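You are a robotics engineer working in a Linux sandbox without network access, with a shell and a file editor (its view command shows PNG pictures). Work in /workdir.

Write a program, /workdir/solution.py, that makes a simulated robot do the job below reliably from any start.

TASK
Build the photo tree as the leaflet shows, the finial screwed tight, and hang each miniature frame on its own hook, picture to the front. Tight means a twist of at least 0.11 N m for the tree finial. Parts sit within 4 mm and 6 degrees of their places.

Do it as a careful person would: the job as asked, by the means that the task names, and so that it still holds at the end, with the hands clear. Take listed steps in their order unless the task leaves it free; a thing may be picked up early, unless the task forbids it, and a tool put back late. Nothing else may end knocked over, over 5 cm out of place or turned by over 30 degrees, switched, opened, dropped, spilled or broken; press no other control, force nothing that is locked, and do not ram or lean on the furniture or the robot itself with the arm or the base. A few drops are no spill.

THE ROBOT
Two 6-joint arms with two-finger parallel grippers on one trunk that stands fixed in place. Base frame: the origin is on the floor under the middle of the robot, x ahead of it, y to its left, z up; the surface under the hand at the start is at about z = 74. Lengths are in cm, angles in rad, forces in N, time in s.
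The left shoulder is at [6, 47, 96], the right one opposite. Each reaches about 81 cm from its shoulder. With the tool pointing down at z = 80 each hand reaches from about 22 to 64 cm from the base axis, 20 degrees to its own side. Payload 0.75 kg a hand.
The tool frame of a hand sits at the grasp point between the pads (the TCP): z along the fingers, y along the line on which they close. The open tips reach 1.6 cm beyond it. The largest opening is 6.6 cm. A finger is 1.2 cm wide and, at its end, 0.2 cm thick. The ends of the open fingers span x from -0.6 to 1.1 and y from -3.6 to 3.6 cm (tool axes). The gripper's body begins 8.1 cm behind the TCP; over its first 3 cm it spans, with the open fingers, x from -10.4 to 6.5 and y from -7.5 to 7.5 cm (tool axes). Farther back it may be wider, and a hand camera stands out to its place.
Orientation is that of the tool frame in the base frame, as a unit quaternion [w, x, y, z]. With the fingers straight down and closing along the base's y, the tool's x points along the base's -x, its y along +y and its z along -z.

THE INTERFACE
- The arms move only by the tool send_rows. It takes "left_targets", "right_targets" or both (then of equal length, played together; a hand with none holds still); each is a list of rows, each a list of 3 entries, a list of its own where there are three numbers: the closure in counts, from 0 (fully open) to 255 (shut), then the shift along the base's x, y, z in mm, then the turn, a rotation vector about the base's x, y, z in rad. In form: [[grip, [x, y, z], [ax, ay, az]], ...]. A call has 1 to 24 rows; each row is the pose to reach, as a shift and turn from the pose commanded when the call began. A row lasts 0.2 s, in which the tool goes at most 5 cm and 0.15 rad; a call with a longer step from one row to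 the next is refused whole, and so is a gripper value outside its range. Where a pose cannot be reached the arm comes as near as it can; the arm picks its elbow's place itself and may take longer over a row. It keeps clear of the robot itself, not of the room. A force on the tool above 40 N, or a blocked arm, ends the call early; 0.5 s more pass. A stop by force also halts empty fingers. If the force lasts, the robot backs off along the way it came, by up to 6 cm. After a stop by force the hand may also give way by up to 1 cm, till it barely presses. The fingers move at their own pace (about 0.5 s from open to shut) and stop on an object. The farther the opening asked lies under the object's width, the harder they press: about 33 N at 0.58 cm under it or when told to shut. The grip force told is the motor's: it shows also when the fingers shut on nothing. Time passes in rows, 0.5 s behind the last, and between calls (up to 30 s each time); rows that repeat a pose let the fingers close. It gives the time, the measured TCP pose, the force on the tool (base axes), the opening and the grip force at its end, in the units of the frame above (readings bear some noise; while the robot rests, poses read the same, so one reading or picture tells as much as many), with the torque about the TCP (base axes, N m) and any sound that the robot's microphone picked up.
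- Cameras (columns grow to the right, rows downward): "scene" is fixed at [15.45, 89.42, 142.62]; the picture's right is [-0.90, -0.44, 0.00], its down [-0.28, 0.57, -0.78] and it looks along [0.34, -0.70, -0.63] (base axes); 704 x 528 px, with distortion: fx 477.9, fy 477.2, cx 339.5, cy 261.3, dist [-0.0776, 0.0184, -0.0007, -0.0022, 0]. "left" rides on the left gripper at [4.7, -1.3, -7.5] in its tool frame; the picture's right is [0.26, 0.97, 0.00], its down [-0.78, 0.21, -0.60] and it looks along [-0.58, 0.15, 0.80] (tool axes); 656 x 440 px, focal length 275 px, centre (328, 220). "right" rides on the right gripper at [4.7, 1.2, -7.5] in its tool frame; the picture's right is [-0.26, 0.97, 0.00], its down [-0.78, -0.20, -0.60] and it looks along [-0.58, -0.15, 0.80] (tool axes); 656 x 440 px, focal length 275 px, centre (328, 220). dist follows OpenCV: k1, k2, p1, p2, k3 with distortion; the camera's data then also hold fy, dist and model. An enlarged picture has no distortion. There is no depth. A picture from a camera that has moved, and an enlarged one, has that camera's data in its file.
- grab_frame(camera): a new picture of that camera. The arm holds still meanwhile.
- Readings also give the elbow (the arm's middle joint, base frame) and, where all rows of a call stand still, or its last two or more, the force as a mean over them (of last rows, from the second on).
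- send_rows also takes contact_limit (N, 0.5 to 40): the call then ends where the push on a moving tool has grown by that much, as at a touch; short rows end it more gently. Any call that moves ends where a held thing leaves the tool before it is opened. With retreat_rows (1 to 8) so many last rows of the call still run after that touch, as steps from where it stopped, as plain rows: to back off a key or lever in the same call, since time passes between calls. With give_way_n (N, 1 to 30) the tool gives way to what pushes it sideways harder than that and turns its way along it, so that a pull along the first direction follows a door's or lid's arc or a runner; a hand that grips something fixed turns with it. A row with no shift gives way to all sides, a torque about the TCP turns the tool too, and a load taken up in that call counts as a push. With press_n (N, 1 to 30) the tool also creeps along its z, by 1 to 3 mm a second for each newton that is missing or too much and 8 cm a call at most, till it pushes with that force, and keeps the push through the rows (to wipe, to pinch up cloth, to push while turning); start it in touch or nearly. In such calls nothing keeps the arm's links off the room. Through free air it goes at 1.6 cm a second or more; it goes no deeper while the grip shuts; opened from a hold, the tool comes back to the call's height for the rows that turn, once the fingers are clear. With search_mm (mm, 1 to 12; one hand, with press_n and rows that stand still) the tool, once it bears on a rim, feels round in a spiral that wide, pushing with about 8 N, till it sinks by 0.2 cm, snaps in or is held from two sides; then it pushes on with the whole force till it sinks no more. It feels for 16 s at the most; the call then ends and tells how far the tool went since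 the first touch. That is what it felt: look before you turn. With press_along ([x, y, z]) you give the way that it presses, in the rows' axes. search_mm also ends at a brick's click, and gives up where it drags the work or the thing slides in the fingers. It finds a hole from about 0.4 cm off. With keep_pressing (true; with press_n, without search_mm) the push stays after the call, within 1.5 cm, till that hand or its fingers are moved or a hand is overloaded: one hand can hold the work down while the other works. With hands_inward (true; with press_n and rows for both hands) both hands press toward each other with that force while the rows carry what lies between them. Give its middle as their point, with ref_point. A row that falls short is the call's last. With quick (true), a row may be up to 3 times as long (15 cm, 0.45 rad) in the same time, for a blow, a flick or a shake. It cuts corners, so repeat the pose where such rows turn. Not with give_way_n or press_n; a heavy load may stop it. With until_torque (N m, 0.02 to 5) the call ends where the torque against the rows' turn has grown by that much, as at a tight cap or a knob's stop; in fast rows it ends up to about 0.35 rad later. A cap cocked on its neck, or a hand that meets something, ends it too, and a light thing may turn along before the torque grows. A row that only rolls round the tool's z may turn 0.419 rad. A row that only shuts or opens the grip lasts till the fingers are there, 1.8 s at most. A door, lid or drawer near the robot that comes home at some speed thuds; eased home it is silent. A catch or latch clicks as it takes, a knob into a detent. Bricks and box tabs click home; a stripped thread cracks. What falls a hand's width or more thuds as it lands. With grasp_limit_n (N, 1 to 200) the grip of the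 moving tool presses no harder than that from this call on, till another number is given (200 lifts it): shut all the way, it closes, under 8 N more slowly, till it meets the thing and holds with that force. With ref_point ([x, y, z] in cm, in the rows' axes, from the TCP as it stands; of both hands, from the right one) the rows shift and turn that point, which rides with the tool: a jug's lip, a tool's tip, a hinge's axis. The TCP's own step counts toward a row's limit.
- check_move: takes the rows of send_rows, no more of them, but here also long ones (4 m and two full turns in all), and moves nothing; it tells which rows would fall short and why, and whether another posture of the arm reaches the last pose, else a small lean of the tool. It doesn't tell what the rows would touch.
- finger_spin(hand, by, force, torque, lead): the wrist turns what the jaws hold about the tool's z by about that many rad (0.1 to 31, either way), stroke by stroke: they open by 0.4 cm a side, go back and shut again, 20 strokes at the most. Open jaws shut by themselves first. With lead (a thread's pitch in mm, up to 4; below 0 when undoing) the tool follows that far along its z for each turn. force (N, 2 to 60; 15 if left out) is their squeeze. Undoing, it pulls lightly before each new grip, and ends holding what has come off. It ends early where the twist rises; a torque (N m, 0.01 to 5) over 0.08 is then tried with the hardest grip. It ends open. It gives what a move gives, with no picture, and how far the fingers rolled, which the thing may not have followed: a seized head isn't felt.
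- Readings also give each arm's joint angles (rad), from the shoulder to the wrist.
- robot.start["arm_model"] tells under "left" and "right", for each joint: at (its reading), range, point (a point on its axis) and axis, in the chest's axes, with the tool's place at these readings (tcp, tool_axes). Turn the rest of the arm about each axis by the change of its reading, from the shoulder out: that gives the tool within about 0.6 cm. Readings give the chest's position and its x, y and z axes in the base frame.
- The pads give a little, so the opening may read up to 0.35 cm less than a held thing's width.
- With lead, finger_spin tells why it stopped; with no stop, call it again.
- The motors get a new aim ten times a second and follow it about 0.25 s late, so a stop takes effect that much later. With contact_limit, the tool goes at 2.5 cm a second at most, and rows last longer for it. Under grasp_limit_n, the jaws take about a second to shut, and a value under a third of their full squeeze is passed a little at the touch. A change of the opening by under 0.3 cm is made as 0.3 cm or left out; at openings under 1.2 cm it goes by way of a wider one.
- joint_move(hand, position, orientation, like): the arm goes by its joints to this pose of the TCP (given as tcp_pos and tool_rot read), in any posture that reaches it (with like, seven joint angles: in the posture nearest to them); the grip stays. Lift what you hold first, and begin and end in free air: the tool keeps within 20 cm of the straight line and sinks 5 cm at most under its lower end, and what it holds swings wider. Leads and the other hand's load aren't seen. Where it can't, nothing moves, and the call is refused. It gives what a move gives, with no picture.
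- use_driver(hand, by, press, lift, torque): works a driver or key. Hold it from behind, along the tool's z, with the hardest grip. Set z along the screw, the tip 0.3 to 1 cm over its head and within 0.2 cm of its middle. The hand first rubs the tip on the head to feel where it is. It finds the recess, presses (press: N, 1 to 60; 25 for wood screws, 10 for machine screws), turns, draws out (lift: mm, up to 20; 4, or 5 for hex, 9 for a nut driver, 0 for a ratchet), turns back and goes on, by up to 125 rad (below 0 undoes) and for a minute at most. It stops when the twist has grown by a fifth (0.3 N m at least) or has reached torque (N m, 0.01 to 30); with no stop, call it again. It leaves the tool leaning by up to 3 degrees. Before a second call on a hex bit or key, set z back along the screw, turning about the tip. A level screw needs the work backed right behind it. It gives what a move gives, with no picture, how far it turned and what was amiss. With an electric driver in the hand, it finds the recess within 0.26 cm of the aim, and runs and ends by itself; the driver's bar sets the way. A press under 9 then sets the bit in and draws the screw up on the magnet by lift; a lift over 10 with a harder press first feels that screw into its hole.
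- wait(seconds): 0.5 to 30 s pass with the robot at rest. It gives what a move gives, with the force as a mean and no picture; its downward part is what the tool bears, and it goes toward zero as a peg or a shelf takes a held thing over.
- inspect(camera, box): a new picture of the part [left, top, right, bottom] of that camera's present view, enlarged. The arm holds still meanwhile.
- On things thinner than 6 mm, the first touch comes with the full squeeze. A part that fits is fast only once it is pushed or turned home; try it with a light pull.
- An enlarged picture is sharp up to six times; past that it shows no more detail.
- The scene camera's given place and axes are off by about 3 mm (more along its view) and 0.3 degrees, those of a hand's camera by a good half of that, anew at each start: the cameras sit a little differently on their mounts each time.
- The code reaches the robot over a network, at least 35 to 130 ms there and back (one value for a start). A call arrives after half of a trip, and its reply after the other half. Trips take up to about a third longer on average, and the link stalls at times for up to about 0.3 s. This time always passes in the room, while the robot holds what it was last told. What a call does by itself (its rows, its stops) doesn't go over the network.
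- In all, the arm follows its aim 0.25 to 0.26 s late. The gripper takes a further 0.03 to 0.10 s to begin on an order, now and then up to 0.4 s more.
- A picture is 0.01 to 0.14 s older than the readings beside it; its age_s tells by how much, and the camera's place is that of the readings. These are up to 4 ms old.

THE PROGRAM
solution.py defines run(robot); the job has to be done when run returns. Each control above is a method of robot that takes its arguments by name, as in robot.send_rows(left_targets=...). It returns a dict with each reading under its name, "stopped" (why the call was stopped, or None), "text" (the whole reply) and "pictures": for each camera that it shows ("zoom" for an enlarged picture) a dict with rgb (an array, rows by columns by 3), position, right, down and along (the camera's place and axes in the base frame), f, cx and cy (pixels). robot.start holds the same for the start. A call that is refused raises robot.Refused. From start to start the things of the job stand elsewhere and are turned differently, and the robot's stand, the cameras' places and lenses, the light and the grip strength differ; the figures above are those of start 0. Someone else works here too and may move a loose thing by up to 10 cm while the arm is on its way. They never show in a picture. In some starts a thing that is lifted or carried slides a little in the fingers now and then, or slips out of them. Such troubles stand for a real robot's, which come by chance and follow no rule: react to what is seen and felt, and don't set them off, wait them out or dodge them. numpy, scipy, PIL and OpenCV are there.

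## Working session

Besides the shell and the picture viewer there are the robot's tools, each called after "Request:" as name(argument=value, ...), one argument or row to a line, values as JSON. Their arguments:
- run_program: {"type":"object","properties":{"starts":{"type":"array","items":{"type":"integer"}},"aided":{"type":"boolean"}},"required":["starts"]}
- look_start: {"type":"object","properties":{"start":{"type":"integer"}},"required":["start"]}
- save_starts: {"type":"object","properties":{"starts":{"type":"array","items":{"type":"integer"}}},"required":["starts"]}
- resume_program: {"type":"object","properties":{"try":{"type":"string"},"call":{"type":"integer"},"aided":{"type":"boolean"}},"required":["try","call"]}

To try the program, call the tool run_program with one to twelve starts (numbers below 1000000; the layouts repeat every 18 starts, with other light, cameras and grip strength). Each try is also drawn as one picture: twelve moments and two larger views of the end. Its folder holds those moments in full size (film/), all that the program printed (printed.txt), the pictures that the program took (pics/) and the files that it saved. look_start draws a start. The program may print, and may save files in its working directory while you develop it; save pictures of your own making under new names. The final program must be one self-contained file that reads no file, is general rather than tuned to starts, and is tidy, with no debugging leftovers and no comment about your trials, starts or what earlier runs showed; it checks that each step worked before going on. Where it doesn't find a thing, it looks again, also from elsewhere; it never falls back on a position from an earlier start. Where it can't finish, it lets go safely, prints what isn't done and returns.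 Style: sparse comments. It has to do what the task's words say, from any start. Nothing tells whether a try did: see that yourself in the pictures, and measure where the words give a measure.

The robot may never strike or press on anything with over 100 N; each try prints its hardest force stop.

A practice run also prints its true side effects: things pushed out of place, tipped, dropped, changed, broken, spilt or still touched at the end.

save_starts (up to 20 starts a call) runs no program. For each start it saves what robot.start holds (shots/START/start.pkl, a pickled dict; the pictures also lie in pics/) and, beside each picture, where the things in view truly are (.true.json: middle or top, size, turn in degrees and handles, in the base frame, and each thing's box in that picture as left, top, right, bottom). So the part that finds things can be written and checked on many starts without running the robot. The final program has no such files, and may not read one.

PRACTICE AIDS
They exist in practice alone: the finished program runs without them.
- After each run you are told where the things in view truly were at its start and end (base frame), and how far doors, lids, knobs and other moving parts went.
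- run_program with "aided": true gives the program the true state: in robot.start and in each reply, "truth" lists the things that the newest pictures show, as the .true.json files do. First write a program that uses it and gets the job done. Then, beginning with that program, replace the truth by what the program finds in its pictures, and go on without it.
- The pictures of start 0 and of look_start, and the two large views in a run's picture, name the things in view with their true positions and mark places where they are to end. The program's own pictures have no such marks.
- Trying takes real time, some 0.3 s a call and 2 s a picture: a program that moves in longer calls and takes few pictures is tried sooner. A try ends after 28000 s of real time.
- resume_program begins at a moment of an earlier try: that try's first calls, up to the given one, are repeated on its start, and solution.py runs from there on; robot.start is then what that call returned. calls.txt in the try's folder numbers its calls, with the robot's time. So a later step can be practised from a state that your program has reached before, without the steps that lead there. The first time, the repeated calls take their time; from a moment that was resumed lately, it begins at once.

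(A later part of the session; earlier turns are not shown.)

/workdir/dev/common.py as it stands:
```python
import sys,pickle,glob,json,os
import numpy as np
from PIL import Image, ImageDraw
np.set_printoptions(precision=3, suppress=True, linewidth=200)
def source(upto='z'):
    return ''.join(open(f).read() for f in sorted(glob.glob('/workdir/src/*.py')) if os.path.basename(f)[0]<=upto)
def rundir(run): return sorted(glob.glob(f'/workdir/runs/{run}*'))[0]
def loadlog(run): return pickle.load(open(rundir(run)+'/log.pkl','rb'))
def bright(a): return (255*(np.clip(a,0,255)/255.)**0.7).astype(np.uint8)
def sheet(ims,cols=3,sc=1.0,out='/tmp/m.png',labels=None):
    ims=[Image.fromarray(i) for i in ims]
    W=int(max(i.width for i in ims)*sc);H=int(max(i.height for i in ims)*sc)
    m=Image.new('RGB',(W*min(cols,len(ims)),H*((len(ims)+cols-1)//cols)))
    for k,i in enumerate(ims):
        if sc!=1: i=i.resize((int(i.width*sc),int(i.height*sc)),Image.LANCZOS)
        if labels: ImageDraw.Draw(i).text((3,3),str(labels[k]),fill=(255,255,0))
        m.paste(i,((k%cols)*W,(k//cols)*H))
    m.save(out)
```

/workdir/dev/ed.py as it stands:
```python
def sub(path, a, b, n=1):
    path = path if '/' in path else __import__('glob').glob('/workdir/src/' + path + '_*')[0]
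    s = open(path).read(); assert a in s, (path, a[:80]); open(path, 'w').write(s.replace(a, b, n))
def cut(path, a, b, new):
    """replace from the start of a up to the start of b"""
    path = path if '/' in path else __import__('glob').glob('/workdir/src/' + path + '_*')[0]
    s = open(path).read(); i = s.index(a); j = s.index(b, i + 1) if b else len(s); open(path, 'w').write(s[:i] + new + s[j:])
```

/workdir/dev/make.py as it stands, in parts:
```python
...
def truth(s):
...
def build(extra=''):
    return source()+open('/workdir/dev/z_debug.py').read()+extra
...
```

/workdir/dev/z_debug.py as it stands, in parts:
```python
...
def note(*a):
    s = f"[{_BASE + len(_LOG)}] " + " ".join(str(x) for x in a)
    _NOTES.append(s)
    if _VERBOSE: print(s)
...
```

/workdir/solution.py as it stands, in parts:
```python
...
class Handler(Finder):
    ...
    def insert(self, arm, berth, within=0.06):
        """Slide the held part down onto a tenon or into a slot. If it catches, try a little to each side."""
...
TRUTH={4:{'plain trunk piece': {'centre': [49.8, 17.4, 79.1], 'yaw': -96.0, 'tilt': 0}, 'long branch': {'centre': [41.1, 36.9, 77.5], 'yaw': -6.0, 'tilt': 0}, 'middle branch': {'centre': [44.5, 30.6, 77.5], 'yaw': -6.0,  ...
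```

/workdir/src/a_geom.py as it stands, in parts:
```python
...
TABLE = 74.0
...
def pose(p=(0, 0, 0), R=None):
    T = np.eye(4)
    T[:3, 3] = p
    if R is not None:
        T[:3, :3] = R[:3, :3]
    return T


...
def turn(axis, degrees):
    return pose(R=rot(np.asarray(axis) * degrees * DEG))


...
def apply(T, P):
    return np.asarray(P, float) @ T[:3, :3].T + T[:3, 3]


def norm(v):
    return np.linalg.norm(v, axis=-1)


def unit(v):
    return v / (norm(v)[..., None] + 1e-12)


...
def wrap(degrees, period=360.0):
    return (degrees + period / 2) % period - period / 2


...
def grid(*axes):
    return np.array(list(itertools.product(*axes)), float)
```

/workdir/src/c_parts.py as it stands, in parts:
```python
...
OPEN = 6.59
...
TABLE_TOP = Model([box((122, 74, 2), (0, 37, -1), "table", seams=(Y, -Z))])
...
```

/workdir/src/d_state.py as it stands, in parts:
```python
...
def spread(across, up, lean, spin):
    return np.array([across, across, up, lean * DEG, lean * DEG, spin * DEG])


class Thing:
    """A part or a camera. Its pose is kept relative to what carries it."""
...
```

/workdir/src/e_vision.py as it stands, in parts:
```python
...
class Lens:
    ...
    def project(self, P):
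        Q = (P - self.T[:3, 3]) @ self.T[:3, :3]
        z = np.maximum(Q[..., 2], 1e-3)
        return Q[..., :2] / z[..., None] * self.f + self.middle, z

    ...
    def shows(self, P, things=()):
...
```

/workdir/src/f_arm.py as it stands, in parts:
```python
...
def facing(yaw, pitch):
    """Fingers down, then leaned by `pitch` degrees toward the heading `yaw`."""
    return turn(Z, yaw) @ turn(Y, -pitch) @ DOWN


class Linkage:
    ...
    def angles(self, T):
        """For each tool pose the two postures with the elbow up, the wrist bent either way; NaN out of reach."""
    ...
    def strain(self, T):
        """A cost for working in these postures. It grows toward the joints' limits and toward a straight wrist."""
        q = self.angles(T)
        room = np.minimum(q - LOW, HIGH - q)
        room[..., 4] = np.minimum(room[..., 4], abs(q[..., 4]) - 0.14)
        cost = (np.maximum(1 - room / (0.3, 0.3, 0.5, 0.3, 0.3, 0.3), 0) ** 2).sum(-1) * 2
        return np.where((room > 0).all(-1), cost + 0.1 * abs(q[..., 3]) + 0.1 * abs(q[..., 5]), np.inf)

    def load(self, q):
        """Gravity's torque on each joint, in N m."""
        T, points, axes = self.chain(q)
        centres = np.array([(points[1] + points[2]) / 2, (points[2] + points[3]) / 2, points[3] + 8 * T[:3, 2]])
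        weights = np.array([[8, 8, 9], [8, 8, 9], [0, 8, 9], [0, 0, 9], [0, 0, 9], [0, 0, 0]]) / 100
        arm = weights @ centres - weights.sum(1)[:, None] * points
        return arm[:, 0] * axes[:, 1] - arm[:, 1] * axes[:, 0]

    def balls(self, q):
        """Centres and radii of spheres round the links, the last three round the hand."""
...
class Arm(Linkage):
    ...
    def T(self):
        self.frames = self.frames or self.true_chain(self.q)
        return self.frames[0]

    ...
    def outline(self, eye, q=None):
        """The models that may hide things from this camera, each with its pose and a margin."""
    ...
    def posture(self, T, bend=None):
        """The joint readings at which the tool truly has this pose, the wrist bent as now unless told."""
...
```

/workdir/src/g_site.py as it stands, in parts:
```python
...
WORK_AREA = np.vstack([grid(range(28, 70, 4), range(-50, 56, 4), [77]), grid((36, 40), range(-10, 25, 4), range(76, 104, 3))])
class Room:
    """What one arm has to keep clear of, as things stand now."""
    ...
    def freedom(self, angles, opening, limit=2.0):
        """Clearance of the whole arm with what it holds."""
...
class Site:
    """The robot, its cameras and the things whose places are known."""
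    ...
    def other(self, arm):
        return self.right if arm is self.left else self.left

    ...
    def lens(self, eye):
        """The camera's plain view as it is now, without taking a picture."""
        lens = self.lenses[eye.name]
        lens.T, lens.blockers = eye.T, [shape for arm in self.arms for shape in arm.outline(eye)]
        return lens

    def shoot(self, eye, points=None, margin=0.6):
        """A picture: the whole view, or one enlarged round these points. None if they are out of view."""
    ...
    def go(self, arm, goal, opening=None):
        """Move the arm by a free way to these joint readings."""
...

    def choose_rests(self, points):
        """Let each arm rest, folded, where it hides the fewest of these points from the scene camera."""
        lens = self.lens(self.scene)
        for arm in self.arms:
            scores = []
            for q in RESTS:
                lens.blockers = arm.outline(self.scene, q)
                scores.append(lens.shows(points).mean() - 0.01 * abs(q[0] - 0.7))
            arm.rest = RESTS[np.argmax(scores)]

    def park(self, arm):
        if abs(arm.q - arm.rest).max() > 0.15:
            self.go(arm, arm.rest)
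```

View /tmp/m.png

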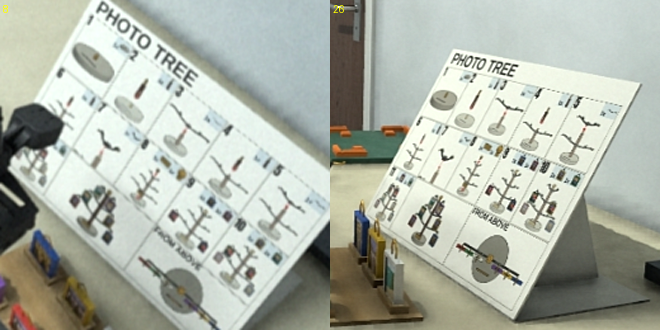

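```bash
cd /workdir; cat > dev/vis_check.py <<'EOF'
import sys; sys.path.insert(0,'/workdir/dev')
from make import *
exec(build())
class R:
    def __init__(s,st): s.start=pickle.load(open(f'/workdir/shots/{st}/start.pkl','rb'))
for s in range(36):
    site=Site(R(s)); t=truth(s%18); lens=site.lens(site.scene)
    lens.blockers=[x for a in site.arms for x in a.outline(site.scene,a.rest)]
    def vis(c,r): return lens.shows(np.array(c)+grid(np.linspace(-r,r,5),np.linspace(-r,r,5),[0])).mean()
    p=site.scene.T[:3,3]; d=p-(50,0,74)
    print(s,np.round(p),f'f{lens.f:.0f} el{np.degrees(np.arcsin(d[2]/norm(d))):.0f}',[a.rest[0] for a in site.arms],' '.join(f"{vis(t[n]['centre'],r):.1f}" for n,r in (('tree foot',6),('miniature board',10),('threaded trunk piece',3),('long branch',6),('middle branch',4),('short branch',3),('tree finial',1))), f'tree {lens.shows(grid((37,),range(-8,20,3),range(78,102,4))).mean():.1f}')
EOF
python3 dev/vis_check.py | sed 's/np.float64//g'
```

```text
0 [ 15.  89. 143.] f478 el36 [(0.7), (0.7)] 1.0 1.0 1.0 1.0 1.0 1.0 1.0 tree 1.0
1 [ -4. -68. 195.] f674 el54 [(0.7), (0.7)] 1.0 1.0 1.0 1.0 1.0 1.0 1.0 tree 1.0
2 [-22. -75. 191.] f674 el48 [(0.7), (1.4)] 1.0 1.0 1.0 1.0 1.0 1.0 1.0 tree 1.0
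3 [-14.  76. 195.] f670 el50 [(1.4), (0.7)] 1.0 1.0 1.0 1.0 1.0 1.0 1.0 tree 1.0
4 [-29.  71. 184.] f674 el46 [(1.4), (0.7)] 1.0 1.0 1.0 1.0 1.0 1.0 0.0 tree 1.0
5 [ -7.  65. 195.] f674 el55 [(0.7), (0.7)] 1.0 1.0 1.0 1.0 1.0 1.0 1.0 tree 1.0
6 [-32. -86. 224.] f674 el52 [(0.7), (1.4)] 1.0 1.0 1.0 1.0 1.0 1.0 1.0 tree 1.0
7 [ 21. -59. 165.] f513 el54 [(0.7), (0.7)] 1.0 1.0 1.0 1.0 1.0 1.0 1.0 tree 1.0
8 [ -6. -60. 195.] f674 el56 [(0.7), (0.7)] 1.0 1.0 1.0 1.0 1.0 1.0 1.0 tree 1.0
9 [-19. -76. 181.] f674 el46 [(0.7), (1.4)] 1.0 1.0 1.0 1.0 1.0 1.0 1.0 tree 1.0
10 [-11. -81. 182.] f674 el47 [(0.7), (1.4)] 1.0 1.0 1.0 1.0 1.0 1.0 1.0 tree 1.0
11 [ 23. -75. 149.] f547 el43 [(0.7), (0.7)] 1.0 1.0 1.0 1.0 1.0 1.0 1.0 tree 1.0
12 [  2. -85. 206.] f562 el54 [(0.7), (0.7)] 1.0 1.0 1.0 1.0 1.0 1.0 1.0 tree 1.0
13 [ 13. -56. 170.] f484 el55 [(0.7), (0.7)] 1.0 1.0 1.0 1.0 1.0 1.0 1.0 tree 1.0
14 [  13. -116.  191.] f674 el44 [(0.7), (0.7)] 1.0 1.0 1.0 1.0 1.0 1.0 1.0 tree 1.0
15 [ 13. -70. 158.] f547 el47 [(0.7), (0.7)] 1.0 1.0 1.0 1.0 1.0 1.0 1.0 tree 1.0
16 [-13.  66. 174.] f498 el48 [(1.4), (0.7)] 1.0 1.0 1.0 1.0 1.0 1.0 1.0 tree 1.0
17 [-43.  97. 171.] f674 el36 [(0.7), (0.7)] 0.1 1.0 0.1 1.0 1.0 1.0 0.0 tree 0.7
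18 [  4.  82. 145.] f497 el37 [(1.4), (0.7)] 1.0 1.0 1.0 1.0 1.0 1.0 1.0 tree 1.0
19 [ 13. -48. 170.] f531 el58 [(0.7), (0.7)] 1.0 1.0 1.0 1.0 1.0 1.0 1.0 tree 1.0
20 [ -37. -117.  203.] f674 el42 [(0.7), (1.4)] 1.0 1.0 1.0 1.0 1.0 1.0 1.0 tree 1.0
21 [ 23. -49. 160.] f552 el57 [(0.7), (0.7)] 1.0 1.0 1.0 1.0 1.0 1.0 1.0 tree 1.0
22 [ -11. -100.  233.] f674 el54 [(0.7), (0.7)] 1.0 1.0 1.0 1.0 1.0 1.0 1.0 tree 1.0
23 [-62. -97. 182.] f674 el36 [(0.7), (0.7)] 0.9 0.6 1.0 1.0 1.0 1.0 1.0 tree 1.0
24 [ 10. -57. 164.] f531 el52 [(0.7), (0.7)] 1.0 1.0 1.0 1.0 1.0 1.0 1.0 tree 1.0
25 [ -55. -102.  191.] f674 el39 [(0.7), (0.7)] 1.0 0.7 1.0 1.0 1.0 1.0 1.0 tree 1.0
26 [   8. -118.  113.] f674 el17 [(0.7), (1.4)] 1.0 1.0 1.0 1.0 1.0 1.0 1.0 tree 1.0
27 [ -2. -85. 181.] f674 el47 [(0.7), (0.7)] 1.0 1.0 1.0 1.0 1.0 1.0 1.0 tree 1.0
28 [ -6. -86. 179.] f674 el46 [(0.7), (1.4)] 1.0 1.0 1.0 1.0 1.0 1.0 1.0 tree 1.0
29 [-28. -81. 169.] f674 el40 [(0.7), (0.7)] 0.8 0.8 1.0 1.0 1.0 1.0 1.0 tree 1.0
30 [  7.  51. 165.] f529 el54 [(0.7), (0.7)] 1.0 1.0 1.0 1.0 1.0 1.0 1.0 tree 1.0
31 [ -6. -62. 154.] f574 el44 [(0.7), (1.4)] 1.0 1.0 1.0 1.0 1.0 1.0 1.0 tree 1.0
32 [-18. -89. 175.] f674 el42 [(0.7), (1.4)] 1.0 1.0 1.0 1.0 1.0 1.0 1.0 tree 1.0
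33 [  13. -116.  159.] f674 el35 [(0.7), (0.7)] 1.0 1.0 1.0 1.0 1.0 1.0 1.0 tree 1.0
34 [ -9. -82. 182.] f674 el47 [(0.7), (1.4)] 1.0 1.0 1.0 1.0 1.0 1.0 1.0 tree 1.0
35 [-29. 104. 232.] f674 el51 [(1.4), (0.7)] 1.0 1.0 1.0 1.0 1.0 1.0 1.0 tree 1.0
```

```bash
cd /workdir; python3 - <<'EOF'
import sys; sys.path.insert(0,'dev')
from ed import *
sub('g','''    def choose_rests(self''','''    def gaze(self, target, distance, arms=None, heading=None):
        """Bring a hand's camera to look down at the target between its fingers. Returns that camera, if any can."""
        options = []
        for arm, (yaw, pitch) in itertools.product(arms or self.arms, grid(range(-180, 180, 20), range(-25, 36, 10))):
            R, ray = facing(yaw, pitch), apply(arm.camera.local, distance * unit(np.array([0, -0.3, 1])))
            T = pose(target - R[:3, :3] @ ray, R)
            aside = 0 if heading is None else abs(wrap(yaw - heading)) / 30
            options.append((arm.strain(T)[0] + abs(pitch + 5) / 20 + aside, arm, T))
        for cost, arm, T in sorted(options, key=lambda option: option[0])[:40]:
            room = Room(self, arm)
            room.other = self.other(arm).balls(self.other(arm).rest)
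            if cost < 20 and room.freedom(arm.angles(T)[0], OPEN) > 1.9:
                self.park(self.other(arm))
                self.go(arm, arm.posture(T, 0), OPEN)
                return arm.camera

    def choose_rests(self''')
EOF
cat > dev/x_collect.py <<'EOF'

def _script0(robot):
    site = Site(robot)
    site.table = Thing(site.belief, "table", TABLE_TOP, None, pose((24, 0, TABLE)) @ turn(Z, -90), spread(1, 0.02, 0.02, 0.5))
    for arm in site.arms: site.park(arm)
    lens = site.lens(site.scene)
    u = lens.project(grid((18, 82), (-62, 72), (74, 84)))[0]
    low, high = np.clip(u.min(0), 0, lens.size), np.clip(u.max(0), 0, lens.size)
    note("mosaic", low, high)
    for i in range(4):
        for j in range(4):
            b = np.array([176 * i, 132 * j, 176 * i + 176, 132 * j + 132])
            if (b[2:] > low).all() and (b[:2] < high).all(): robot.inspect(camera="scene", box=b.tolist())
    robot.inspect(camera="scene", box=[0, 0, 704, 528])
    foot = np.array(TRUTH[LAYOUT(robot)]["tree foot"]["centre"])
    site.shoot(site.scene, np.r_[foot[:2], 74] + np.array([(15, -8, 0), (15, -50, 0), (33, -8, 27), (33, -50, 27)]), 0)
    site.shoot(site.scene, WORK_AREA)
    for target in ((36, 25), (58, 25), (58, 48), (36, 48), (50, 0), (48, -32)):
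        eye = site.gaze(np.r_[target, 75], 33)
        if eye: site.shoot(eye)
        note(target, eye and eye.name)
_run = _script0
def LAYOUT(robot):
    p = np.array(robot.start["pictures"]["scene"]["position"])
    return min(_CAMS, key=lambda k: norm(p - _CAMS[k])) % 18
EOF
cat > dev/all_truth.py <<'EOF'
import sys; sys.path.insert(0,'/workdir/dev')
from make import *
cams={s:[float(v) for v in pickle.load(open(f'/workdir/shots/{s}/start.pkl','rb'))['pictures']['scene']['position']] for s in range(36)}
open('/workdir/dev/x_truth.py','w').write(f'\n_CAMS={cams!r}\nTRUTH={ {s:truth(s) for s in range(18)}!r}\n')
EOF
python3 dev/all_truth.py; python3 dev/make.py dev/x_truth.py dev/x_collect.py
```

```text
(no output)
```

Request:
run_program(
  starts=[0,17],
)

```text
start 0: the program ran to its end; ended at 42 s after 37 calls; force stops 0; side effects: none; picture: runs/027_start0/film.png
truly, at the start (base frame, cm): plain trunk piece middle [61.2, 31.0, 79.1], turned -88.0 degrees; long branch middle [37.6, 46.3, 76.3], turned 91.0 degrees; plain trunk piece middle [54.2, 30.8, 79.1], turned -88.0 degrees; middle branch middle [54.4, 43.5, 77.5], turned 2.0 degrees; threaded trunk piece middle [47.2, 30.6, 78.8], turned -88.0 degrees; short branch middle [71.1, 34.3, 75.7], turned 53.0 degrees; title plate middle [44.1, -26.5, 76.0], turned -95.0 degrees; red miniature frame middle [52.6, -27.2, 78.6], turned -95.0 degrees; blue miniature frame middle [61.8, -19.7, 78.6], turned -95.0 degrees; green miniature frame middle [51.9, -35.5, 78.6], turned -95.0 degrees; yellow miniature frame middle [61.1, -28.0, 78.6], turned -95.0 degrees; white miniature frame middle [60.4, -36.2, 78.6], turned -95.0 degrees; purple miniature frame middle [53.3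, -19.0, 78.6], turned -95.0 degrees; tree finial middle [41.6, 21.9, 75.6], turned 24.0 degrees; miniature board middle [51.6, -27.2, 74.8], turned -95.0 degrees; tree foot middle [55.0, 7.0, 75.8], turned -90.0 degrees
truly, at the end (base frame, cm): plain trunk piece middle [61.2, 31.0, 79.1], turned -88.0 degrees; long branch middle [37.6, 46.3, 76.3], turned 91.0 degrees; plain trunk piece middle [54.2, 30.8, 79.1], turned -88.0 degrees; middle branch middle [54.4, 43.5, 77.5], turned 2.0 degrees; threaded trunk piece middle [47.2, 30.6, 78.8], turned -88.0 degrees; short branch middle [71.1, 34.3, 75.7], turned 53.0 degrees; title plate middle [44.1, -26.5, 76.0], turned -95.0 degrees; red miniature frame middle [52.6, -27.2, 78.6], turned -95.0 degrees; blue miniature frame middle [61.8, -19.7, 78.6], turned -95.0 degrees; green miniature frame middle [51.9, -35.5, 78.6], turned -95.0 degrees; yellow miniature frame middle [61.1, -28.0, 78.6], turned -95.0 degrees; white miniature frame middle [60.4, -36.2, 78.6], turned -95.0 degrees; purple miniature frame middle [53.3, -19.0, 78.6], turned -95.0 degrees; tree finial middle [41.6, 21.9, 75.6], turned 24.0 degrees; miniature board middle [51.6, -27.2, 74.8], turned -95.0 degrees; tree leaflet middle [76.5, -15.6, 87.3], turned -91.0 degrees
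calls 37 wall 30 cpu 2

start 17: the program ran to its end; ended at 39 s after 37 calls; force stops 0; side effects: none; picture: runs/027_start17/film.png
truly, at the start (base frame, cm): plain trunk piece middle [51.1, 26.0, 79.1], turned -95.0 degrees; long branch middle [31.0, 48.8, 76.3], turned -91.0 degrees; plain trunk piece middle [44.2, 26.7, 79.1], turned -95.0 degrees; middle branch middle [47.4, 48.5, 76.3], turned 116.0 degrees; threaded trunk piece middle [37.2, 27.4, 78.8], turned -95.0 degrees; short branch middle [49.9, 28.7, 76.2], turned 167.0 degrees; title plate middle [31.5, -27.0, 76.0], turned -90.0 degrees; red miniature frame middle [40.0, -27.0, 78.6], turned -90.0 degrees; blue miniature frame middle [48.5, -18.7, 78.6], turned -90.0 degrees; green miniature frame middle [39.9, -35.3, 78.6], turned -90.0 degrees; yellow miniature frame middle [48.5, -27.0, 78.6], turned -90.0 degrees; white miniature frame middle [48.4, -35.3, 78.6], turned -90.0 degrees; purple miniature frame middle [40.0, -18.7, 78.6], turned -90.0 degrees; tree finial middle [30.4, 26.6, 76.1], turned -48.0 degrees; tree foot middle [45.0, 7.0, 75.8], turned -90.0 degrees; branch board middle [41.6, 36.5, 75.4], turned -95.0 degrees
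truly, at the end (base frame, cm): plain trunk piece middle [51.1, 26.0, 79.1], turned -95.0 degrees; long branch middle [31.0, 48.8, 76.3], turned -91.0 degrees; plain trunk piece middle [44.2, 26.7, 79.1], turned -95.0 degrees; middle branch middle [47.4, 48.5, 76.3], turned 116.0 degrees; threaded trunk piece middle [37.2, 27.4, 78.8], turned -95.0 degrees; short branch middle [49.9, 28.7, 76.2], turned 167.0 degrees; title plate middle [31.5, -27.0, 76.0], turned -90.0 degrees; red miniature frame middle [40.0, -27.0, 78.6], turned -90.0 degrees; blue miniature frame middle [48.5, -18.7, 78.6], turned -90.0 degrees; green miniature frame middle [39.9, -35.3, 78.6], turned -90.0 degrees; yellow miniature frame middle [48.5, -27.0, 78.6], turned -90.0 degrees; white miniature frame middle [48.4, -35.3, 78.6], turned -90.0 degrees; purple miniature frame middle [40.0, -18.7, 78.6], turned -90.0 degrees; tree finial middle [30.4, 26.6, 76.1], turned -48.0 degrees; miniature board middle [39.0, -27.0, 74.8], turned -90.0 degrees; tree leaflet middle [64.9, -22.4, 87.3], turned -91.0 degrees
calls 37 wall 29 cpu 2
```

```bash
cd /workdir; cat runs/027_start17/notes.txt; C=4 S=0.62 python3 dev/show.py 027_start17 19-37; ls runs/027_start17/pics | head -30 | tr '\n' ' '
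```

```text
[4] mosaic [ 0.   89.65] [557.22 522.44]
[25] (36, 25) left
[27] (58, 25) left
[29] (58, 48) left
[31] (36, 48) left
[35] (50, 0) right
[37] (48, -32) right
000_left.json 000_left.png 000_right.json 000_right.png 000_scene.json 000_scene.png 007_zoom.json 007_zoom.png 008_zoom.json 008_zoom.png 009_zoom.json 009_zoom.png 010_zoom.json 010_zoom.png 011_zoom.json 011_zoom.png 012_zoom.json 012_zoom.png 013_zoom.json 013_zoom.png 014_zoom.json 014_zoom.png 015_zoom.json 015_zoom.png 016_zoom.json 016_zoom.png 017_zoom.json 017_zoom.png 018_zoom.json 018_zoom.png 
```

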